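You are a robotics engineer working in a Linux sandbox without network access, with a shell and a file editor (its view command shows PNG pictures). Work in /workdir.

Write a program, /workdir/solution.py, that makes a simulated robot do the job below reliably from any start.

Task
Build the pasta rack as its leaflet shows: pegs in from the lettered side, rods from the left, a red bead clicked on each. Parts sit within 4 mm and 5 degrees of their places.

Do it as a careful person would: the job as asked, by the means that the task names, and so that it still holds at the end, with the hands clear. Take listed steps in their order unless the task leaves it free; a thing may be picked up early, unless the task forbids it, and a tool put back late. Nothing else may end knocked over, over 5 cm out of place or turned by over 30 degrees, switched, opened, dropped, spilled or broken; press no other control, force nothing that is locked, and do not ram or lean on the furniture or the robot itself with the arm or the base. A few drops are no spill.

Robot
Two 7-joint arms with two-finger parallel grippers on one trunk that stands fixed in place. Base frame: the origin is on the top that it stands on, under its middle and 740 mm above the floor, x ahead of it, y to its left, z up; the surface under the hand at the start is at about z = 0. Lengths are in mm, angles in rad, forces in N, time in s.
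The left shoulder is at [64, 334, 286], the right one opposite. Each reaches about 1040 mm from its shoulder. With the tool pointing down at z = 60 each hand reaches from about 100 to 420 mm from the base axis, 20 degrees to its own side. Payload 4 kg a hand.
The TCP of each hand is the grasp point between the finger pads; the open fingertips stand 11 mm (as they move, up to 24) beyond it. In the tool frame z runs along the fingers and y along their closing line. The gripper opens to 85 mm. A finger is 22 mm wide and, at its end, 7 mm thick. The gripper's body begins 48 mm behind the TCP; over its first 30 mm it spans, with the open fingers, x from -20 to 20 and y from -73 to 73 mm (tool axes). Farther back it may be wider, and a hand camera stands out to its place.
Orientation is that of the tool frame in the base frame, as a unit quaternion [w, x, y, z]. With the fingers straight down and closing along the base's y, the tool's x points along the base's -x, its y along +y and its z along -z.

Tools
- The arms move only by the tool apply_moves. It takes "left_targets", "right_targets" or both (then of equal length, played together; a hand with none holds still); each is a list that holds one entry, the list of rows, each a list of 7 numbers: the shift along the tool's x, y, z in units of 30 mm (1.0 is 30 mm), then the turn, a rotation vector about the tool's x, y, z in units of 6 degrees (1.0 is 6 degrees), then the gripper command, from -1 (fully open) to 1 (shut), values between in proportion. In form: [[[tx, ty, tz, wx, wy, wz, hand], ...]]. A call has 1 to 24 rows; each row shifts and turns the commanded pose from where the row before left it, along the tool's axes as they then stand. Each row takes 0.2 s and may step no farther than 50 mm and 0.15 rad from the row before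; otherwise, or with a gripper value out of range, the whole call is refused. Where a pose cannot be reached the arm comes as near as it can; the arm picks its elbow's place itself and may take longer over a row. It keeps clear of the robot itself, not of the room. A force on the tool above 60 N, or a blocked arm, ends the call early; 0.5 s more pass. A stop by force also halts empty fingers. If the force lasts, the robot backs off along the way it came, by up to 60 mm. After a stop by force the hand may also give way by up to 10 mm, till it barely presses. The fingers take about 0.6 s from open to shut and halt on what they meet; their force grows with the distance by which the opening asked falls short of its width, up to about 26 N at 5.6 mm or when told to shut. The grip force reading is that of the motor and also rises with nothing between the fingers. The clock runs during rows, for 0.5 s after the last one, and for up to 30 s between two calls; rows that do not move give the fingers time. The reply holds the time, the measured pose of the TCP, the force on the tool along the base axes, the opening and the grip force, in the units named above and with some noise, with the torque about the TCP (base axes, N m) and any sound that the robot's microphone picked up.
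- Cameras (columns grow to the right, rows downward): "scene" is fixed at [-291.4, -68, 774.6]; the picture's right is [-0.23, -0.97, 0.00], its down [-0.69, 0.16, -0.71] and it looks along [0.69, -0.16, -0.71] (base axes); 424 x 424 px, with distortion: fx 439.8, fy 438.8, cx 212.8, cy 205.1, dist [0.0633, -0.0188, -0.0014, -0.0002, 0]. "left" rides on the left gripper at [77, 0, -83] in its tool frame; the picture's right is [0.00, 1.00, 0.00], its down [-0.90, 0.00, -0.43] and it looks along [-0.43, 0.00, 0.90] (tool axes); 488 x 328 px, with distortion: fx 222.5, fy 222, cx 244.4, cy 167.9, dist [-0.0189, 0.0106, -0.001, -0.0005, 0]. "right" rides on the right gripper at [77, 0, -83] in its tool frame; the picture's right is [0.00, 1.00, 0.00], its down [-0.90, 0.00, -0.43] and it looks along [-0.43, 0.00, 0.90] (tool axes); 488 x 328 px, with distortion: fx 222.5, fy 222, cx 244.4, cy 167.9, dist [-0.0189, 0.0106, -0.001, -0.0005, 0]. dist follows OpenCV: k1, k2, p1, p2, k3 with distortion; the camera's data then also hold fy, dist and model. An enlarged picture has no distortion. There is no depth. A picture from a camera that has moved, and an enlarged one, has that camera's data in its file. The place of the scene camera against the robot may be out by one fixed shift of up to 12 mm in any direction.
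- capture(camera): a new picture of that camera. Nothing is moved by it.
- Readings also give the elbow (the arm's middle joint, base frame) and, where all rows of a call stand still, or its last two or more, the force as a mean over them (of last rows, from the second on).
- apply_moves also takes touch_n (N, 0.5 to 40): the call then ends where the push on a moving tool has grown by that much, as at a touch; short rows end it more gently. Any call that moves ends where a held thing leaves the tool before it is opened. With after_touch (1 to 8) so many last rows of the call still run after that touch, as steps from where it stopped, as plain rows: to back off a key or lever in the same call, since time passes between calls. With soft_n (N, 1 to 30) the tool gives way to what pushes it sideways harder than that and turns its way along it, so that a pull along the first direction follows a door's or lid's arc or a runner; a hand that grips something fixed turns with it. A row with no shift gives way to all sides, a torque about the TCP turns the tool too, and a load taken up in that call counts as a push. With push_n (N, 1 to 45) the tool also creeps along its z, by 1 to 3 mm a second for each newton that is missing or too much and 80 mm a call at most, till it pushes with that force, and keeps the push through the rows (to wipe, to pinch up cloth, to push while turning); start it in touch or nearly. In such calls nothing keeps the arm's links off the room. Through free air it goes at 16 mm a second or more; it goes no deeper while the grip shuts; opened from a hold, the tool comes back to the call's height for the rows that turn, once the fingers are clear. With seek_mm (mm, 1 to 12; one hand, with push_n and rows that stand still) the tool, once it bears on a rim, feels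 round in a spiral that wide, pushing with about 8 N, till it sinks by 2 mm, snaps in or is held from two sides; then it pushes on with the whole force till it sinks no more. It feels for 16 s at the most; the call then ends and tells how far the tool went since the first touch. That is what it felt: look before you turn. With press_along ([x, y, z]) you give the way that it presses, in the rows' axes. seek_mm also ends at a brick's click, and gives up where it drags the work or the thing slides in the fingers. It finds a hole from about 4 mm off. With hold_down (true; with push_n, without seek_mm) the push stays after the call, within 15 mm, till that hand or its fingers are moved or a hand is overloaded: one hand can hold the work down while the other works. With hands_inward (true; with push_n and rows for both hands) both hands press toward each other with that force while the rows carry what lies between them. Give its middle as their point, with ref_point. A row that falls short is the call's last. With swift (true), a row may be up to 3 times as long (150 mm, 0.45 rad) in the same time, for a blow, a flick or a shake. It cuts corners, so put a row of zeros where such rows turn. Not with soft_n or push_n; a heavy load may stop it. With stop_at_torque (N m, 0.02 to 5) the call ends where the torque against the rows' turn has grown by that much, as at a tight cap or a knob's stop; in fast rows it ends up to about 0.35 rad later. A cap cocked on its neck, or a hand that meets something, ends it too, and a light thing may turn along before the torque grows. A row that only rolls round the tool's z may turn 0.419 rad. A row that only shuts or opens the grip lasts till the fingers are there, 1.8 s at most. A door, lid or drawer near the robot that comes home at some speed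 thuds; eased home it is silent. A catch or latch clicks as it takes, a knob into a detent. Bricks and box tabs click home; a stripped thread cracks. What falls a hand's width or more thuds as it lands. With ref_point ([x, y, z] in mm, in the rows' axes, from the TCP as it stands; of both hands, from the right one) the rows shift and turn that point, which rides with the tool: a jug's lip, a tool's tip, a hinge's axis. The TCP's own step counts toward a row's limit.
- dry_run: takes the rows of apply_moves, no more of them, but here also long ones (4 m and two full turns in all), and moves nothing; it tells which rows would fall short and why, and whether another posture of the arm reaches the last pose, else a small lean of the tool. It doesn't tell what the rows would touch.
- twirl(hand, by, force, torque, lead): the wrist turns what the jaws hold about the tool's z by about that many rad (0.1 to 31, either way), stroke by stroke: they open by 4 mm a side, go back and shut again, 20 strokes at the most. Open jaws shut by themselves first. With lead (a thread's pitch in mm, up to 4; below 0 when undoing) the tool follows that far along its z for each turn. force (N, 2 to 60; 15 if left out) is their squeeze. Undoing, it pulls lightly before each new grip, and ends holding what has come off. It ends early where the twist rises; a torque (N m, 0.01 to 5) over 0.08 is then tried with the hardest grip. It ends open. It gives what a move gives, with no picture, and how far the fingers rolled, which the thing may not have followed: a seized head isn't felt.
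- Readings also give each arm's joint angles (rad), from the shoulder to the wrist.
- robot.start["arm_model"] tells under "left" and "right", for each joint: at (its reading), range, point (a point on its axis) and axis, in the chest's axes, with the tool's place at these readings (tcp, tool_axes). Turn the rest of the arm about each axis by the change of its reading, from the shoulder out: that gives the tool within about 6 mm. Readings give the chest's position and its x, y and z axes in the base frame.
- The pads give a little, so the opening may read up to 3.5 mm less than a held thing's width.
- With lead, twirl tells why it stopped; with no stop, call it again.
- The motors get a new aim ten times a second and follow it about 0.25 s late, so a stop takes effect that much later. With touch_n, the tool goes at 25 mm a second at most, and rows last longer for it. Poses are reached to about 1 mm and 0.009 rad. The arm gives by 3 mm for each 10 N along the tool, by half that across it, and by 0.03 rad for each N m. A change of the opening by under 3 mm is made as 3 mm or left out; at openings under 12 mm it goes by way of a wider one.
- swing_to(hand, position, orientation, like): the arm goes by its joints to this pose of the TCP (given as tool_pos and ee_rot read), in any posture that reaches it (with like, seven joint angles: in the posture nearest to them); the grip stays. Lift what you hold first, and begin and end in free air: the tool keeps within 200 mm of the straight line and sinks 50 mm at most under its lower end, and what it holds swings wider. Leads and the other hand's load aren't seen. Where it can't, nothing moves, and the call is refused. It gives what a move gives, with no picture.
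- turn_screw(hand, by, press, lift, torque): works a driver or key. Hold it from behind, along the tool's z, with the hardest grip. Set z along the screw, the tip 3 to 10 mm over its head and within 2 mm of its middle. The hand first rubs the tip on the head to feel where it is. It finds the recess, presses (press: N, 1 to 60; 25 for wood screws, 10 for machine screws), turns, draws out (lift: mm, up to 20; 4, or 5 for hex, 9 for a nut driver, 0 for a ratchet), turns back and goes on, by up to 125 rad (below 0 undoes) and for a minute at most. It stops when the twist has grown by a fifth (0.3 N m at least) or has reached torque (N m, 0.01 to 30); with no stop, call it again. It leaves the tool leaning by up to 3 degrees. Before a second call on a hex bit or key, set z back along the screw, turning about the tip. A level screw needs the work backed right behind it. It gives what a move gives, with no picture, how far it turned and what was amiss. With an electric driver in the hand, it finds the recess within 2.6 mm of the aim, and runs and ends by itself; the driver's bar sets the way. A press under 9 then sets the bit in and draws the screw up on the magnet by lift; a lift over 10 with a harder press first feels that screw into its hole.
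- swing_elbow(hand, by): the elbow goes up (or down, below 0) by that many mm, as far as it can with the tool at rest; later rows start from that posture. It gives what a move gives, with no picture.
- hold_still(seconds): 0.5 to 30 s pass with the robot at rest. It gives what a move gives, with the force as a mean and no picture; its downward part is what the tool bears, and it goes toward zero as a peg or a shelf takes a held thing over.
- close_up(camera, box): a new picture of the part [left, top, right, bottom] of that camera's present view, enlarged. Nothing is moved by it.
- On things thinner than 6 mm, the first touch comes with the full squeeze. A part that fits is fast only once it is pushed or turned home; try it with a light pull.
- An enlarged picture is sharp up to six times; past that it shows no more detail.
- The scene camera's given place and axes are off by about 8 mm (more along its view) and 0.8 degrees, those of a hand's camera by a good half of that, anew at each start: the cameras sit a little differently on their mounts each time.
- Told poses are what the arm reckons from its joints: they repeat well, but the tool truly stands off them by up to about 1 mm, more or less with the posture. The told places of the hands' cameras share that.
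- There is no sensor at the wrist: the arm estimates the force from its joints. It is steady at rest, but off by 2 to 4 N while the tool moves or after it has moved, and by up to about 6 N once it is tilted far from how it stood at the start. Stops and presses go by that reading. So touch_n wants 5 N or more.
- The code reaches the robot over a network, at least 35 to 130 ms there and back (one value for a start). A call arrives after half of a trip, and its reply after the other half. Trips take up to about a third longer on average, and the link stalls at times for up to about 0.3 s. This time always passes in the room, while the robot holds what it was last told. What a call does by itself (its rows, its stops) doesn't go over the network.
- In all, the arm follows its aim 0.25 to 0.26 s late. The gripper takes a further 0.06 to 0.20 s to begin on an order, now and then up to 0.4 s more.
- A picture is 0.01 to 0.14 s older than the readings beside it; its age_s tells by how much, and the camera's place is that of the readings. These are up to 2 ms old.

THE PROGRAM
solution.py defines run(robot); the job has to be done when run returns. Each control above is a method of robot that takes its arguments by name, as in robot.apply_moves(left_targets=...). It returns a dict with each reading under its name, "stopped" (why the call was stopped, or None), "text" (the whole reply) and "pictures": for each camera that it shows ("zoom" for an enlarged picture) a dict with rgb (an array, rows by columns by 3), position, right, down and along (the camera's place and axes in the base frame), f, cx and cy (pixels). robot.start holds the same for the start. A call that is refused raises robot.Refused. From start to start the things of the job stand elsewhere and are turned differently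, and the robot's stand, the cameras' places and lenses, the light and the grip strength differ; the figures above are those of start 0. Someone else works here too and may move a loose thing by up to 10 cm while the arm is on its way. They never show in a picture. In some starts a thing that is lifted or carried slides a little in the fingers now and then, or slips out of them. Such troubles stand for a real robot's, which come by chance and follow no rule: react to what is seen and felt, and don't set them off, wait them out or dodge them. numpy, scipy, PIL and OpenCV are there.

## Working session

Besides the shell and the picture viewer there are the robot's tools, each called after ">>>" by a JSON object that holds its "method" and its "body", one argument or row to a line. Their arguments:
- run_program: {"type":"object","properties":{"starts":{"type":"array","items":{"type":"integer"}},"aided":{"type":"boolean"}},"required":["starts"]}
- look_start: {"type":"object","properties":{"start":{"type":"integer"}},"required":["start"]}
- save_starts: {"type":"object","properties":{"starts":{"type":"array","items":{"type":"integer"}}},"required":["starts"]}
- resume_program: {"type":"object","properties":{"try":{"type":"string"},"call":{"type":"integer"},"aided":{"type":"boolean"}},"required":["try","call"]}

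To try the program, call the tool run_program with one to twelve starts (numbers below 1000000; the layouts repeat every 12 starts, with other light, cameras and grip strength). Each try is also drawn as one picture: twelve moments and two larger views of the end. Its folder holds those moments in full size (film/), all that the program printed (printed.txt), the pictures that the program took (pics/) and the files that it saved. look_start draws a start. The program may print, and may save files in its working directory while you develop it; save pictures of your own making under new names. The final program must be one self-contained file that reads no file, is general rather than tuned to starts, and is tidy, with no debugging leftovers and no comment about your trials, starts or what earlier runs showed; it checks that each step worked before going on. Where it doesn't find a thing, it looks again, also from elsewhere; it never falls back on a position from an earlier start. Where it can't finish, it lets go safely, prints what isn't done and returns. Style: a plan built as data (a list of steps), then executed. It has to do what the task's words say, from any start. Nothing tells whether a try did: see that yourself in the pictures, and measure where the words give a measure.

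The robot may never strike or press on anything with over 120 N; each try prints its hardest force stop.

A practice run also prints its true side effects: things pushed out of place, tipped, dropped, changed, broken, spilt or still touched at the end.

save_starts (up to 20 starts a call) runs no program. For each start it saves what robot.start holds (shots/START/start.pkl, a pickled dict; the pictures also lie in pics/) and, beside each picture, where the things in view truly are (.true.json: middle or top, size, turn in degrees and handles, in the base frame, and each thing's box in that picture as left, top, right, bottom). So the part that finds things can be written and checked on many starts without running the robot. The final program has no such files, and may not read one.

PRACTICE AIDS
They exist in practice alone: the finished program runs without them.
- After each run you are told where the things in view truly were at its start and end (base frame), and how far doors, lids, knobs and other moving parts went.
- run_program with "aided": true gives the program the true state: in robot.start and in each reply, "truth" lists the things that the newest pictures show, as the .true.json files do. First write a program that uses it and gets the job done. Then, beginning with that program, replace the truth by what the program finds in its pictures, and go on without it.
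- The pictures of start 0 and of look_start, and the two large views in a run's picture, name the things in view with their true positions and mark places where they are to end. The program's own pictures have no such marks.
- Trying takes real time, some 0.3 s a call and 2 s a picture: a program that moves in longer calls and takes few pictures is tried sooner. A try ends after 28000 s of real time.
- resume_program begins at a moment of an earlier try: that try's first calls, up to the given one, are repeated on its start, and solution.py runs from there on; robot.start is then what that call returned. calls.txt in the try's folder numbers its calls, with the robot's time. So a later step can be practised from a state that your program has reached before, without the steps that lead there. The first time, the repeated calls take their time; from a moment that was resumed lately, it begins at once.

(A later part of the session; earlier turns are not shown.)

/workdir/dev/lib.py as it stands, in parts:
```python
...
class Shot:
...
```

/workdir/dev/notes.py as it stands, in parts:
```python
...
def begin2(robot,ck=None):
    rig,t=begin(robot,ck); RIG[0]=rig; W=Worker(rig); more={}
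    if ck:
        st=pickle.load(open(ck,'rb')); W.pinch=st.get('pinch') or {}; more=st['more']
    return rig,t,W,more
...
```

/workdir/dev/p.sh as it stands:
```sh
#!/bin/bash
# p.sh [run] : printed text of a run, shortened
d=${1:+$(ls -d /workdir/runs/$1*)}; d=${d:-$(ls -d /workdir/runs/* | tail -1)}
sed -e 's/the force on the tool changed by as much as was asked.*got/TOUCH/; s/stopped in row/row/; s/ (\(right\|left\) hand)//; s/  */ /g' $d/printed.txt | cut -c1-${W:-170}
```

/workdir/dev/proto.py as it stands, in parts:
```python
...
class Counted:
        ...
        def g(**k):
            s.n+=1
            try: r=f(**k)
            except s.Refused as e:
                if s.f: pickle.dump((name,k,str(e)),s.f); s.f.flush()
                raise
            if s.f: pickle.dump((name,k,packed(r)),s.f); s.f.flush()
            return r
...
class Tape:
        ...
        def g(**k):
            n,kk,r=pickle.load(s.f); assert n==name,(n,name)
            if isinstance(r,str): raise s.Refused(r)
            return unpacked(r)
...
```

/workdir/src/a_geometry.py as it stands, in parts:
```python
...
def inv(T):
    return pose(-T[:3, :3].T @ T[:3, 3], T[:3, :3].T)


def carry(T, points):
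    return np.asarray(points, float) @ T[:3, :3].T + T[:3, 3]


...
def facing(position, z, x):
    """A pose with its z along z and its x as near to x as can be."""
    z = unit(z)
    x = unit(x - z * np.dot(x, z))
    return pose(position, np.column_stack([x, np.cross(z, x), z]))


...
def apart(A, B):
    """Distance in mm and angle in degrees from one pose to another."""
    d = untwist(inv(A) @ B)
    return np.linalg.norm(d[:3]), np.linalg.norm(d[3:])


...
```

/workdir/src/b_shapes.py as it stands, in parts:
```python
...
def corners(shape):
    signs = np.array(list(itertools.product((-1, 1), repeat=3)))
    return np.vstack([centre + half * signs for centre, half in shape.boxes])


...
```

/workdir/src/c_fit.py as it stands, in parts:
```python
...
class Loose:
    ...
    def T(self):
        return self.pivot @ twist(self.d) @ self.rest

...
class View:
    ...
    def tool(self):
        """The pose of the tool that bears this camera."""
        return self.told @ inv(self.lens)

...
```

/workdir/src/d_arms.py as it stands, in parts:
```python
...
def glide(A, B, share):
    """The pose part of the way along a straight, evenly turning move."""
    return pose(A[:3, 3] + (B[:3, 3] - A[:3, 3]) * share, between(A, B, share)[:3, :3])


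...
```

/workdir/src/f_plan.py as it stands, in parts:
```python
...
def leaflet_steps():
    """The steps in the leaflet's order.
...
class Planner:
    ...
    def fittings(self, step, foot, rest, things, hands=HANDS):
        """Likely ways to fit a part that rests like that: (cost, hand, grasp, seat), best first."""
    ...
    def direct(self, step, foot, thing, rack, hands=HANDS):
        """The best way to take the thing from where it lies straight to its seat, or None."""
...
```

>>> {"method": "run_program", "body": {
  "starts": [10]
}}

```text
start 10: the program crashed; ended at 175 s after 117 calls; force stops 0; side effects: none; picture: runs/022_start10/film.png
truly, at the start (base frame, mm): rack foot middle [283.0, 58.0, 27.0], turned -94.0 degrees; rack post middle [521.0, -237.0, 9.0], turned 92.0 degrees; cross bar middle [393.0, -183.0, 22.0], turned 2.0 degrees; locking peg middle [249.0, -380.0, 8.0], turned -95.0 degrees; rack post middle [460.0, -289.0, 9.0], turned 92.0 degrees; cross bar middle [334.0, -255.0, 22.0], turned -6.0 degrees; locking peg middle [324.0, -465.0, 8.0], turned -72.0 degrees; drying rod middle [257.0, 393.0, 19.0], turned 0.0 degrees; drying rod middle [303.0, 392.0, 19.0], turned 0.0 degrees; drying rod middle [349.0, 392.0, 19.0], turned 0.0 degrees; drying rod middle [395.0, 392.0, 19.0], turned 0.0 degrees; drying rod middle [441.0, 392.0, 19.0], turned 0.0 degrees; end bead middle [257.0, -128.0, 11.0], turned -57.0 degrees; end bead middle [88.0, -181.0, 11.0], turned -26.0 degrees; end bead middle [146.0, -208.0, 11.0], turned -114.0 degrees; end bead middle [142.0, -350.0, 11.0], turned -123.0 degrees
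truly, at the end (base frame, mm): rack foot middle [283.0, 58.0, 27.0], turned -94.0 degrees; rack post middle [291.0, 173.0, 135.0], turned 86.0 degrees; cross bar middle [275.0, -57.0, 254.0], turned -94.0 degrees; locking peg middle [249.0, -380.0, 8.0], turned -95.0 degrees; rack post middle [275.0, -57.0, 135.0], turned -94.0 degrees; cross bar middle [291.0, 173.0, 254.0], turned -94.0 degrees; locking peg middle [324.0, -465.0, 8.0], turned -72.0 degrees; drying rod middle [257.0, 393.0, 19.0], turned 0.0 degrees; drying rod middle [303.0, 392.0, 19.0], turned 0.0 degrees; drying rod middle [349.0, 392.0, 19.0], turned 0.0 degrees; drying rod middle [395.0, 392.0, 19.0], turned 0.0 degrees; drying rod middle [441.0, 392.0, 19.0], turned 0.0 degrees; end bead middle [257.0, -128.0, 11.0], turned -57.0 degrees; end bead middle [88.0, -181.0, 11.0], turned -26.0 degrees; end bead middle [146.0, -208.0, 11.0], turned -114.0 degrees; end bead middle [133.0, -302.0, 11.0], turned 43.0 degrees
2 0.81 n 154 [-0.22 -0.17 -0.05 -0.36 -0.95  0.09] [0.28 0.28 0.29 0.1  0.09 0.66] 
#81 held bar sup 0.98 0.94 n 78 [ 0.05  0.06  0.17  0.03 -0.15  0.01] [0.22 0.21 0.68 0.46 0.62 0.26] 
#87 sink -1.0 t=133.2 pos [336.  171.3 271.2] F [ 0.2 -0.9  0.9] M [0.2, -0.13, 0.13] open 27.9 44.9 | stopped in row 9 (left hand): the force on the tool changed by as much as was asked; the commanded pose now lies on the row's line, as far along as the tool got | []
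at seat [-0.38  0.53 -0.68 -0.11 -0.15  0.03]
#91 measure bar sup 0.98 0.91 n 161 [-0.93 -0.99  0.28  0.49  0.04 -0.07] [0.29 0.3  0.91 0.78 0.67 0.14] 
in foot [-0.49  0.63  0.7  -0.63 -0.54  0.03]
CHECKPOINT done4 91
direct right cross bar left 0 [-0.   30.   39.36] [ 0. -0. -1.] [-0.  1.  0.]
#98 measure bar sup 1.00 1.00 n 158 [-0.52  0.24  0.05  0.01  0.   -0.39] [0.16 0.33 0.28 0.18 0.2  0.13] 
#101 grip t=153.4 pos [ 391.1 -153.6   38.7] F [0.3 0.1 0.5] M [-0.22, 0.03, -0.1] open 27.9 44.8 | None | []
#103 lifted t=156.2 pos [ 391.4 -154.2  109.2] F [-0.3  0.4 -1.8] M [0.02, -0.03, 0.03] open 27.9 44.7 | None | []
#104 held bar sup 1.00 1.00 n 58 [ 0.08 -0.35  0.24 -0.1  -0.14 -0.13] [0.31 0.25 0.73 0.49 0.75 0.25] 
#108 measure post sup 0.97 0.81 n 134 [-0.06  0.05 -0.03 -0.14 -0.27  0.14] [0.29 0.28 0.29 0.1  0.1  0.56] 
#109 held bar sup 0.98 0.96 n 58 [ 0.02  0.01  0.19  0.   -0.07  0.02] [0.31 0.25 0.75 0.49 0.76 0.25] 
#113 sink 0.6 t=171.6 pos [304.9 -59.5 271. ] F [0.4 0.5 0.9] M [-0.16, 0.1, -0.15] open 27.9 45.1 | stopped in row 9 (left hand): the force on the tool changed by as much as was asked; the commanded pose now lies on the row's line, as far along as the tool got | []
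at seat [ 0.91  0.41  0.43 -0.19  0.12 -0.19]
#117 measure bar sup 1.00 0.98 n 143 [-0.38  0.63  0.15 -0.07  0.24 -0.1 ] [0.39 0.36 0.88 0.97 0.72 0.13] 
in foot [-0.21  0.03  0.23 -0.42 -0.23  0.17]
CHECKPOINT done5 117
Traceback (most recent call last):
  File "solution.py", line 1669, in run
    st=S[k]; hand,g=fetch(F,st,th)
                    ~~~~~^^^^^^^^^
  File "solution.py", line 1642, in fetch
    pick,T,grasp,spot=P.staging(step,foot.T,thing,rack,[site(foot.T)],hands); print('staging',pick.hand,grasp.tilt,untwist(spot))
    ^^^^^^^^^^^^^^^^^
TypeError: cannot unpack non-iterable NoneType object
```

```bash
cd /workdir; dev/p.sh | grep -v 'grip t\|lifted t' | head -70
```

```text
direct left post right 48 [ 16.7 -0. 139.15] [-0.67 0. -0.74] [ 0.74 -0. -0.67]
#4 measure post sup 1.00 1.00 n 154 [ 0.62 0.17 0.02 -0. 0. -0.11] [0.15 0.98 0.3 0.2 0.2 0.14] 
#10 held post sup 1.00 1.00 n 84 [ 0.07 0.1 0.07 -0.06 0.11 0.05] [0.97 0.3 1.08 0.38 0.6 0.4 ] 
#14 refused right [ 1.7 -0.35 1.41 2.06 1.04 -0.05 1.7 ] -> [ 1.62 0.01 1.02 2.11 1.43 -0.37 1.77] [ 600.1 -195.3 448.8] [437.86 69.67 408.82]
#19 measure foot sup 0.83 0.19 n 132 [-0.86 -1.37 -0.03 -0.01 -0. 0.04] [0.83 0.25 0.19 0.09 0.1 0.4 ] 
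#19 held post sup 0.96 0.89 n 50 [ 0.66 0.1 -0.04 -0.1 0.76 0.07] [0.97 0.4 1.07 0.38 0.58 0.4 ] 
#21 sink 1.2 t=34.3 pos [289.1 156.9 160.4] F [-0.5 1.2 -2.6] M [0.21, 0.07, -0.13] open 30.0 45.1 | row 14: TOUCH | []
at seat [-0.1 0.17 1.15 -0.17 0.02 -0.22]
#25 measure post sup 0.91 0.89 n 114 [-0.29 -0.84 -0. 0.08 -0.17 -0.04] [0.26 1.19 1.5 0.91 0.24 1. ] 
in foot [ 0.56 0.12 1.15 -0.05 0.11 -0.1 ]
CHECKPOINT done0 25
direct right post right 58 [-14.62 0. 110.43] [ 0.53 -0. -0.85] [-0.85 0. -0.53]
#33 measure post sup 1.00 1.00 n 130 [ 0.25 -0.29 0. -0.01 0. -0.42] [0.15 1. 0.29 0.2 0.2 0.16] 
#39 held post sup 1.00 1.00 n 38 [ 0.14 0.2 0.24 -0.19 0.08 0.1 ] [0.89 0.37 1.02 0.36 0.68 0.44] 
#45 measure foot sup 0.93 0.79 n 161 [ 0.54 1.57 0.01 -0.01 -0. -0.01] [0.69 0.29 0.19 0.09 0.09 0.36] 
#45 held post sup 0.98 0.93 n 48 [ 0.04 0.04 -0.25 -0.02 0.03 0.02] [0.89 0.35 1.07 0.38 0.69 0.45] 
#47 sink -0.4 t=78.4 pos [276. -42.1 129.6] F [ 1.2 -0.8 1.1] M [0.05, 0.11, -0.02] open 30.0 44.9 | row 14: TOUCH | []
at seat [-0.09 0.13 -0.3 0.13 -0.07 0.16]
#51 measure post sup 0.98 0.95 n 92 [-0.25 -0.58 -0. 0.11 0.06 0.03] [0.24 1.12 1.5 0.93 0.27 1. ] 
in foot [ 0.29 -0.13 -0.3 0.09 0.04 0.21]
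CHECKPOINT done1 51
direct left cross bar left 0 [ 0. 45. 39.36] [ 0. -0. -1.] [0. 1. 0.]
#60 measure bar sup 0.98 0.88 n 186 [0.04 0.06 0.02 0.03 0. 0.28] [0.16 0.31 0.28 0.18 0.2 0.13] 
#66 held bar sup 1.00 1.00 n 77 [ 0.03 -0.16 0.11 -0.04 -0.01 -0. ] [0.2 0.21 0.66 0.45 0.58 0.26] 
#68 refused left [ 0.66 0.82 -0.76 1.28 -2.08 -0.89 0.16] -> [ 0.62 0.55 -0.51 1.45 -1.38 -0.15 -0.05] [ 470.4 -252.1 221.6] [ 508.18 -309.1 424.06]
#70 refused left [ 0.64 0.69 -0.63 1.36 -1.74 -0.52 0.07] -> [ 0.58 0.36 -0.32 1.57 -0.86 0.41 -0.21] [ 529.1 -294. 339. ] [ 424.16 -244.29 417.23]
#71 refused left [ 0.64 0.69 -0.63 1.36 -1.74 -0.52 0.07] -> [ 0.61 0.52 -0.48 1.47 -1.3 -0.05 -0.08] [ 529.1 -294. 339. ] [ 495.27 -306.94 434.23]
#73 refused left [ 0.63 0.6 -0.56 1.42 -1.53 -0.29 0.01] -> [ 0.58 0.32 -0.28 1.6 -0.76 0.52 -0.24] [ 522.9 -307. 399.8] [ 409.86 -212.7 400.48]
#74 refused left [ 0.63 0.6 -0.56 1.42 -1.53 -0.29 0.01] -> [ 0.6 0.46 -0.42 1.51 -1.13 0.12 -0.13] [ 522.9 -307. 399.8] [ 467.92 -294.44 440.09]
#76 refused left [ 0.61 0.54 -0.5 1.46 -1.36 -0.09 -0.03] -> [ 0.57 0.28 -0.25 1.62 -0.66 0.63 -0.27] [ 499.6 -308.1 431.2] [ 399.16 -179.45 384.3 ]
#80 measure post sup 0.92 0.81 n 154 [-0.22 -0.17 -0.05 -0.36 -0.95 0.09] [0.28 0.28 0.29 0.1 0.09 0.66] 
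#81 held bar sup 0.98 0.94 n 78 [ 0.05 0.06 0.17 0.03 -0.15 0.01] [0.22 0.21 0.68 0.46 0.62 0.26] 
#87 sink -1.0 t=133.2 pos [336. 171.3 271.2] F [ 0.2 -0.9 0.9] M [0.2, -0.13, 0.13] open 27.9 44.9 | row 9: TOUCH | []
at seat [-0.38 0.53 -0.68 -0.11 -0.15 0.03]
#91 measure bar sup 0.98 0.91 n 161 [-0.93 -0.99 0.28 0.49 0.04 -0.07] [0.29 0.3 0.91 0.78 0.67 0.14] 
in foot [-0.49 0.63 0.7 -0.63 -0.54 0.03]
CHECKPOINT done4 91
direct right cross bar left 0 [-0. 30. 39.36] [ 0. -0. -1.] [-0. 1. 0.]
#98 measure bar sup 1.00 1.00 n 158 [-0.52 0.24 0.05 0.01 0. -0.39] [0.16 0.33 0.28 0.18 0.2 0.13] 
#104 held bar sup 1.00 1.00 n 58 [ 0.08 -0.35 0.24 -0.1 -0.14 -0.13] [0.31 0.25 0.73 0.49 0.75 0.25] 
#108 measure post sup 0.97 0.81 n 134 [-0.06 0.05 -0.03 -0.14 -0.27 0.14] [0.29 0.28 0.29 0.1 0.1 0.56] 
#109 held bar sup 0.98 0.96 n 58 [ 0.02 0.01 0.19 0. -0.07 0.02] [0.31 0.25 0.75 0.49 0.76 0.25] 
#113 sink 0.6 t=171.6 pos [304.9 -59.5 271. ] F [0.4 0.5 0.9] M [-0.16, 0.1, -0.15] open 27.9 45.1 | row 9: TOUCH | []
at seat [ 0.91 0.41 0.43 -0.19 0.12 -0.19]
#117 measure bar sup 1.00 0.98 n 143 [-0.38 0.63 0.15 -0.07 0.24 -0.1 ] [0.39 0.36 0.88 0.97 0.72 0.13] 
in foot [-0.21 0.03 0.23 -0.42 -0.23 0.17]
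CHECKPOINT done5 117
Traceback (most recent call last):
 File "solution.py", line 1669, in run
 st=S[k]; hand,g=fetch(F,st,th)
 ~~~~~^^^^^^^^^
 File "solution.py", line 1642, in fetch
 pick,T,grasp,spot=P.staging(step,foot.T,thing,rack,[site(foot.T)],hands); print('staging',pick.hand,grasp.tilt,untwist(spot))
 ^^^^^^^^^^^^^^^^^
TypeError: cannot unpack non-iterable NoneType object
```

```bash
cd /workdir; cat > /tmp/a.py <<'EOF'
exec(open('/workdir/dev/lib.py').read()); exec(open('/workdir/dev/proto.py').read()); exec(open('/workdir/dev/notes.py').read())
rig,t,W,more=begin2(Shot(10),'/workdir/runs/022_start10/ck_done5.pkl')
A=np.array
Gb=facing((0,45,39.36),-Z,Y); Gp=facing((16.7,0,139.15),(-.669,0,-.743),np.array((.74,0,-.67)))
S0,S1,S2,S3=[0.66,0.82,-0.76,1.28,-2.08,-0.89,0.16],[0.64,0.69,-0.63,1.36,-1.74,-0.52,0.07],[0.63,0.6,-0.56,1.42,-1.53,-0.29,0.01],[0.61,0.54,-0.5,1.46,-1.36,-0.09,-0.03]
P0,P1=[1.7,-0.35,1.41,2.06,1.04,-0.05,1.7],[1.62,0.01,1.02,2.11,1.43,-0.37,1.77]; PM=(A(P0)+P1)/2
for hand,th,G,a,b,ok in [('left',t[3],Gb,S0,[0.62,0.55,-0.51,1.45,-1.38,-0.15,-0.05],0),('left',t[3],Gb,S0,S1,1),('left',t[3],Gb,S1,[0.58,0.36,-0.32,1.57,-0.86,0.41,-0.21],0),('left',t[3],Gb,S1,[0.61,0.52,-0.48,1.47,-1.3,-0.05,-0.08],0),('left',t[3],Gb,S1,S2,1),
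   ('left',t[3],Gb,S2,[0.6,0.46,-0.42,1.51,-1.13,0.12,-0.13],0),('left',t[3],Gb,S2,S3,1),('left',t[3],Gb,S3,[0.57,0.28,-0.25,1.62,-0.66,0.63,-0.27],0),('right',t[1],Gp,P0,P1,0),('right',t[1],Gp,P0,PM,1),('right',t[1],Gp,PM,P1,1)]:
    arm=rig.arms[hand]; q=np.linspace(a,b,15); T=arm.tool(q); low=np.array([carry(x@inv(G),corners(th.shape))[:,2].min() for x in T])
    up=np.array([(x@inv(G))[2,:3] for x in T]); 
    dev=max(apart(x,glide(T[0],T[-1],k/14))[1] for k,x in enumerate(T))
    print(ok,'tcp z %.0f %.0f'%(T[0,2,3],T[-1,2,3]),'load low %.0f %.0f %.0f'%(low[0],low.min(),low[-1]),'turn %.0f dev %.0f'%(apart(T[0],T[-1])[1],dev),'toolz',T[0,:3,2],T[-1,:3,2],'tilt change %.0f'%np.degrees(np.arccos(up@up[0]).max()))
S=leaflet_steps(); P=W.planner; rack=[t[i] for i in more['rack'].values()]
for st in S[6:11]:
    f=P.fittings(st,t[0].T,t[7].T,[x for x in rig.things if x is not t[7]]); print(st.name,len(f),[(round(c,1),h,g.tilt) for c,h,g,s in f[:5]])
    for th in t[7:12]:
        d=P.direct(st,t[0].T,th,rack); print('  ',d and (d[0],d[1].hand,d[3].tilt,d[3].G[:3,3]))
EOF
python3 /tmp/a.py
```

```text
0 tcp z 220 427 load low 168 168 396 turn 50 dev 6 toolz [ 0.43 -0.33 -0.84] [ 0.5  -0.79 -0.36] tilt change 39
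1 tcp z 220 337 load low 168 168 291 turn 27 dev 1 toolz [ 0.43 -0.33 -0.84] [ 0.59 -0.59 -0.55] tilt change 24
0 tcp z 337 417 load low 291 291 358 turn 51 dev 10 toolz [ 0.59 -0.59 -0.55] [ 0.22 -0.83 -0.52] tilt change 23
0 tcp z 337 436 load low 291 291 407 turn 29 dev 3 toolz [ 0.59 -0.59 -0.55] [ 0.45 -0.82 -0.35] tilt change 18
1 tcp z 337 401 load low 291 291 363 turn 16 dev 1 toolz [ 0.59 -0.59 -0.55] [ 0.55 -0.73 -0.41] tilt change 11
0 tcp z 401 439 load low 363 363 402 turn 23 dev 2 toolz [ 0.55 -0.73 -0.41] [ 0.36 -0.86 -0.38] tilt change nan
1 tcp z 401 429 load low 363 363 399 turn 12 dev 0 toolz [ 0.55 -0.73 -0.41] [ 0.47 -0.81 -0.36] tilt change nan
0 tcp z 429 385 load low 399 318 318 turn 40 dev 6 toolz [ 0.47 -0.81 -0.36] [ 0.13 -0.73 -0.67] tilt change 26
0 tcp z 451 406 load low 345 279 279 turn 57 dev 3 toolz [ 0.83  0.44 -0.36] [ 0.48  0.76 -0.44] tilt change nan
1 tcp z 451 463 load low 345 345 346 turn 29 dev 1 toolz [ 0.83  0.44 -0.36] [ 0.71  0.62 -0.33] tilt change nan
1 tcp z 463 406 load low 346 279 279 turn 28 dev 1 toolz [ 0.71  0.62 -0.33] [ 0.48  0.76 -0.44] tilt change nan
rod 1 27 [(np.float64(0.4), 'left', 27), (np.float64(0.4), 'left', 27), (np.float64(0.5), 'left', 27), (np.float64(0.5), 'left', 27), (np.float64(0.6), 'left', 27)]
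   None
   None
   None
   None
   None
rod 2 32 [(np.float64(0.3), 'left', 27), (np.float64(0.3), 'left', 27), (np.float64(0.4), 'left', 27), (np.float64(0.5), 'left', 27), (np.float64(0.5), 'left', 27)]
   None
   None
   None
   None
   None
rod 3 36 [(np.float64(0.3), 'left', 27), (np.float64(0.3), 'left', 27), (np.float64(0.3), 'left', 27), (np.float64(0.4), 'left', 27), (np.float64(0.5), 'left', 27)]
   None
   None
   None
   None
   None
rod 4 40 [(np.float64(0.3), 'left', 27), (np.float64(0.3), 'left', 27), (np.float64(0.3), 'left', 27), (np.float64(0.4), 'left', 27), (np.float64(0.4), 'left', 27)]
   None
   None
   None
   None
   None
rod 5 52 [(np.float64(0.2), 'left', 27), (np.float64(0.3), 'left', 27), (np.float64(0.4), 'left', 27), (np.float64(0.4), 'left', 27), (np.float64(0.4), 'left', 27)]
   None
   None
   None
   None
   None/tmp/a.py:12: RuntimeWarning: invalid value encountered in arccos
  print(ok,'tcp z %.0f %.0f'%(T[0,2,3],T[-1,2,3]),'load low %.0f %.0f %.0f'%(low[0],low.min(),low[-1]),'turn %.0f dev %.0f'%(apart(T[0],T[-1])[1],dev),'toolz',T[0,:3,2],T[-1,:3,2],'tilt change %.0f'%np.degrees(np.arccos(up@up[0]).max()))
```

```bash
cd /workdir && ls && wc -l src/*.py dev/*.py && cat src/a_geometry.py src/b_shapes.py src/b_shapes2.py
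```

```text
__pycache__
dev
pics
runs
shots
solution.py
src
start0
    93 src/a_geometry.py
   122 src/b_shapes.py
    62 src/b_shapes2.py
   228 src/c_fit.py
   284 src/d_arms.py
   236 src/e_rig.py
   256 src/f_plan.py
   105 src/h_work.py
   124 src/j_fit.py
    56 dev/base.py
    27 dev/dims.py
    21 dev/dims2.py
    27 dev/footdims.py
    22 dev/handgrid.py
    30 dev/layouts.py
    57 dev/lib.py
    11 dev/mont.py
    31 dev/notes.py
    28 dev/ortho0.py
    96 dev/proto.py
    15 dev/t_arm.py
    13 dev/x1.py
    16 dev/x10.py
    17 dev/x11.py
     9 dev/x12.py
    28 dev/x2.py
    10 dev/x3.py
     6 dev/x4.py
    20 dev/x5.py
    29 dev/x6.py
    16 dev/x7.py
    28 dev/x8.py
     6 dev/x9.py
  2129 total
"""Builds the pasta rack: posts, pegs, cross bars, rods and beads, in the leaflet's order.

Lengths are in mm and poses are 4 x 4 matrices. In the foot's frame x runs from left to right
as seen from the lettered side, y away from that side and z up.
"""
import itertools
from collections import namedtuple

import cv2
import numpy as np
from scipy.spatial.transform import Rotation

HANDS = ("left", "right")
X, Y, Z = np.eye(3)


class Trouble(Exception):
    """A step went wrong in a way that another attempt may mend."""


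# ------------------------------------------------------------------ geometry

def unit(v):
    v = np.asarray(v, float)
    return v / np.linalg.norm(v, axis=-1, keepdims=True)


def pose(position=(0, 0, 0), axes=None):
    T = np.eye(4)
    T[:3, 3] = position
    if axes is not None:
        T[:3, :3] = axes
    return T


def shift(x=0.0, y=0.0, z=0.0):
    return pose((x, y, z))


def turn(axis, degrees):
    return pose(axes=cv2.Rodrigues(np.asarray(axis, float) * np.radians(degrees))[0])


def twist(d):
    """The pose for three shifts and a rotation vector in degrees."""
    return pose(d[:3], cv2.Rodrigues(np.radians(d[3:]))[0])


def untwist(T):
    return np.r_[T[:3, 3], np.degrees(Rotation.from_matrix(T[:3, :3]).as_rotvec())]


def inv(T):
    return pose(-T[:3, :3].T @ T[:3, 3], T[:3, :3].T)


def carry(T, points):
    return np.asarray(points, float) @ T[:3, :3].T + T[:3, 3]


def moved(T, by):
    """T shifted along the base's axes."""
    return pose(by) @ T


def facing(position, z, x):
    """A pose with its z along z and its x as near to x as can be."""
    z = unit(z)
    x = unit(x - z * np.dot(x, z))
    return pose(position, np.column_stack([x, np.cross(z, x), z]))


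def between(A, B, share):
    d = untwist(inv(A) @ B)
    return A @ twist(d * share)


def apart(A, B):
    """Distance in mm and angle in degrees from one pose to another."""
    d = untwist(inv(A) @ B)
    return np.linalg.norm(d[:3]), np.linalg.norm(d[3:])


def heading(v):
    return np.degrees(np.arctan2(v[1], v[0]))


def on_table(x, y, yaw, z=0.0):
    return shift(x, y, z) @ turn(Z, yaw)


def other(hand):
    return HANDS[1 - HANDS.index(hand)]


# ------------------------------------------------------------------ the parts' shapes

class Shape:
    """A wire model of blocks, holes and turned parts, with boxes that stand for its bulk.

    Each of its marks is a point on an edge: place, tangent, the normals of the two faces that
    meet there, the edge's rounding, whether it shows only in outline, and the edge's number.
    """

    def __init__(self, spacing=3.0):
        self.spacing, self.boxes, self.solid, self.rounds = spacing, [], [], []
        self.marks, self.flanks = np.zeros((0, 15)), np.zeros((0, 5))

    def mark(self, points, tangents, side_a, side_b, rounding=0.0, smooth=False):
        number = self.marks[-1, 14] + 1 if len(self.marks) else 0
        columns = [np.broadcast_to(c, points.shape) for c in (points, tangents, side_a, side_b, (rounding, smooth, number))]
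        self.marks = np.vstack([self.marks, np.hstack(columns)])
        return self

    def edge(self, a, b, side_a, side_b, rounding=0.0):
        count = max(4, int(np.linalg.norm(b - a) / self.spacing))
        shares = (np.arange(count)[:, None] + 0.8) / (count + 0.6)
        return self.mark(a + (b - a) * shares, unit(b - a), side_a, side_b, rounding)

    def bulk(self, centre, size):
        self.boxes.append((np.array(centre, float), np.array(size, float) / 2))
        return self

    def block(self, centre, size, rounding=0.0, skip=lambda middle: False):
        centre, half = self.bulk(centre, size).boxes[-1]
        self.solid.append((centre, half - rounding - 0.1))
        for k, a, b in itertools.product(range(3), (-1, 1), (-1, 1)):
            along, side_a, side_b = np.eye(3)[k], a * np.eye(3)[(k + 1) % 3], b * np.eye(3)[(k + 2) % 3]
            middle = centre + (half - rounding) * (side_a + side_b)
            if not skip(middle):
                self.edge(middle - half * along, middle + half * along, side_a, side_b, rounding)
        return self

    def window(self, centre, half_a, half_b, normal):
        """The rim of a rectangular opening in a face."""
        for (a, b), side in itertools.product(((half_a, half_b), (half_b, half_a)), (-1, 1)):
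            self.edge(centre + side * a - b, centre + side * a + b, normal, normal)
        return self

    def hole(self, centre, normal, radius):
        outward = circle(radius) @ facing(centre, normal, np.roll(np.abs(normal), 1))[:3, :3].T
        return self.mark(centre + radius * outward, np.cross(normal, outward), normal, normal)

    def turned(self, profile):
        """A part turned about z; profile holds (radius, z, sharp) from its lower to its upper end."""
        points = np.array([(0, profile[0][1])] + [p[:2] for p in profile] + [(0, profile[-1][1])], float)
        normals = unit(np.diff(points, axis=0)[:, ::-1] * (1, -1))
        for k, (radius, z, sharp) in enumerate(profile):
            outward = circle(radius)
            faces = [n[0] * outward + n[1] * Z for n in normals[k:k + 2]]
            if normals[k, 0] * normals[k + 1, 1] > normals[k, 1] * normals[k + 1, 0]:
                self.mark(radius * outward + z * Z, np.cross(Z, outward), *faces, smooth=not sharp)
        for k, (a, b, normal) in enumerate(zip(points, points[1:], normals)):
            if normal[0] > 0.1:
                count = int(np.linalg.norm(b - a) / self.spacing) + 2
                line = a + (b - a) * (np.arange(count)[:, None] + 0.5) / count
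                self.flanks = np.vstack([self.flanks, np.column_stack([line, np.tile((*normal, -1 - k), (count, 1))])])
        return self

    def round_bulk(self, radius, low, high):
        self.rounds.append((radius, low, high))
        return self.bulk((0, 0, (low + high) / 2), (2 * radius, 2 * radius, high - low))

    def outline(self, eye):
        """Points, tangents and edge numbers of all that shows from the eye."""
        marks = self.marks
        to_eye = unit(eye - marks[:, :3])
        a, b = marks[:, 6:9], marks[:, 9:12]
        facing_a, facing_b = (to_eye * a).sum(1), (to_eye * b).sum(1)
        rim = facing_a * facing_b < 0
        outward = unit(np.where(rim[:, None], a * np.abs(facing_b)[:, None] + b * np.abs(facing_a)[:, None], a + b))
        shows = rim | ((np.minimum(facing_a, facing_b) > 0.15) & (marks[:, 13] == 0))
        parts = [np.column_stack([marks[:, :3] + marks[:, 12:13] * outward, marks[:, 3:6], marks[:, 14]])[shows]]
        radius, z, across, along, number = self.flanks.T
        cosine = (radius - along * (eye[2] - z) / across) / max(np.hypot(eye[0], eye[1]), 1e-6)
        for side in (-1, 1):
            angle = np.arctan2(eye[1], eye[0]) + side * np.arccos(np.clip(cosine, -1, 1))
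            c, s = np.cos(angle), np.sin(angle)
            parts.append(np.column_stack([radius * c, radius * s, z, -along * c, -along * s, across,
                                          number + side / 4])[np.abs(cosine) < 1])
        marks = np.vstack(parts)
        points, keep = marks[:, :3], np.ones(len(marks), bool)
        for centre, half in self.solid:
            keep &= ~behind_box(eye, points, centre, half)
        for radius, low, high in self.rounds:
            for z in np.linspace(low + 3, high - 0.3, 6):
                share = (z - eye[2]) / (points[:, 2] - eye[2] + 1e-9)
                crossing = eye[:2] + share[:, None] * (points[:, :2] - eye[:2])
                keep &= ~((share > 0) & (share < 0.97) & (np.linalg.norm(crossing, axis=1) < radius - 0.5))
        return points[keep], marks[keep, 3:6], marks[keep, 6]


def circle(radius):
    angle = np.linspace(0, 2 * np.pi, max(20, int(4 * radius)), endpoint=False)
    return np.column_stack([np.cos(angle), np.sin(angle), 0 * angle])


def corners(shape):
    signs = np.array(list(itertools.product((-1, 1), repeat=3)))
    return np.vstack([centre + half * signs for centre, half in shape.boxes])


def tip_reach(opening):
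    """How far the fingertips stand beyond the TCP."""
    return 24 - 57 + np.sqrt(57 ** 2 - (opening / 2 - 5.5) ** 2)


def finger_shape(opening):
    shape, tip, pad = Shape().bulk((0, 0, -75), (40, 84, 54)), tip_reach(opening), opening / 2
    for side in (-1, 1):
        shape.bulk((0, side * (pad + 4), tip - 19), (22, 8, 40))
        shape.bulk((0, side * (pad + 8), tip - 24), (22, 16, 38))
        shape.bulk((0, side * (pad + 20), tip - 46), (38, 40, 22))
        shape.bulk((0, side * (pad / 2 + 40), tip - 72), (38, 80 - pad, 34))
    return shape


PLATE, SOCKET_X, SOCKET_FLOOR, SOCKET_TOP, SOCKET_SIDE, PEG_Z = 18.0, 115.0, 20.0, 54.0, 27.0, 39.0
POST_LENGTH, POST_HOLE = 230.0, 20.0
BAR_HEIGHT, BAR_SIDE, BAR_HOLE_Z, BAR_SINK = 43.0, 14.0, 31.0, 18.0
BAR_HOLES = (-88.0, -44.0, 0.0, 44.0, 88.0)
PEG_HEAD, PEG_SHANK, ROD_HEAD, ROD_SHAFT, BEAD_LENGTH, BEAD_SINK = 24.0, 54.0, 18.0, 271.0, 21.0, 12.0


def foot_shape(rounding=1.5, socket_rounding=0.5):
    shape = Shape().block((0, 0, PLATE / 2), (300, 130, PLATE), rounding)
    for x in (-SOCKET_X, SOCKET_X):
        shape.block((x, 0, (PLATE + SOCKET_TOP) / 2), (42, 2 * SOCKET_SIDE, SOCKET_TOP - PLATE), socket_rounding,
                    skip=lambda middle: middle[2] < PLATE + 2)
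        shape.window(np.array([x, 0, SOCKET_TOP - 0.2]), 9.35 * X, 15.3 * Y, Z)
        for side in (-1, 1):
            shape.hole(np.array([x, side * SOCKET_SIDE, PEG_Z]), side * Y, 3.6)
    return shape


def post_shape(rounding=1.0):
    shape = Shape().block((0, 0, POST_LENGTH / 2), (18, 30, POST_LENGTH), rounding)
    for side in (-1, 1):
        shape.hole(np.array([0, side * 15, POST_HOLE]), side * Y, 4.2)
    return shape


def bar_shape():
    shape = Shape().block((0, 0, BAR_HEIGHT / 2), (2 * BAR_SIDE, 210, BAR_HEIGHT))
    for y, side in itertools.product(BAR_HOLES, (-1, 1)):
        shape.hole(np.array([side * BAR_SIDE, y, BAR_HOLE_Z]), side * X, 5.45)
    return shape


def pin_shape(head_radius, head, dome, radius, length, tip_radius, chamfer, spacing):
    """A peg or rod along z, with its origin where the head meets the shaft."""
    profile = [(head_radius - dome, -head, 0), (head_radius - 0.3 * dome, 0.3 * dome - head, 0), (head_radius, dome - head, 0),
               (head_radius, 0, 1), (radius, 0, 0), (radius, length - chamfer, 0), (tip_radius, length, 0)]
    return Shape(spacing).turned(profile).round_bulk(head_radius, -head, 0).round_bulk(radius, 0, length)


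def bead_shape():
    """A bead along z, with its origin in the mouth of its hole."""
    profile = [(11, 0, 1), (11, BEAD_LENGTH - 3, 0), (10.1, BEAD_LENGTH - 0.9, 0), (8, BEAD_LENGTH, 0)]
    return Shape(1.5).turned(profile).round_bulk(11, 0, BEAD_LENGTH)


SHAPES = {"foot": foot_shape(), "post": post_shape(), "bar": bar_shape(), "bead": bead_shape(),
          "peg": pin_shape(8, PEG_HEAD, 2, 3, PEG_SHANK, 1.9, 3, 1.5),
          "rod": pin_shape(10, ROD_HEAD, 4, 5, ROD_SHAFT, 3, 2.5, 4)}


class Thing:
    """Something on the table: its kind, its shape and where it was last seen."""

    def __init__(self, kind, T, shape=None):
        self.kind, self.T, self.shape = kind, T, shape or SHAPES[kind]

    @property
    def middle(self):
        points = corners(self.shape)
        return carry(self.T, (points.min(0) + points.max(0)) / 2)
```

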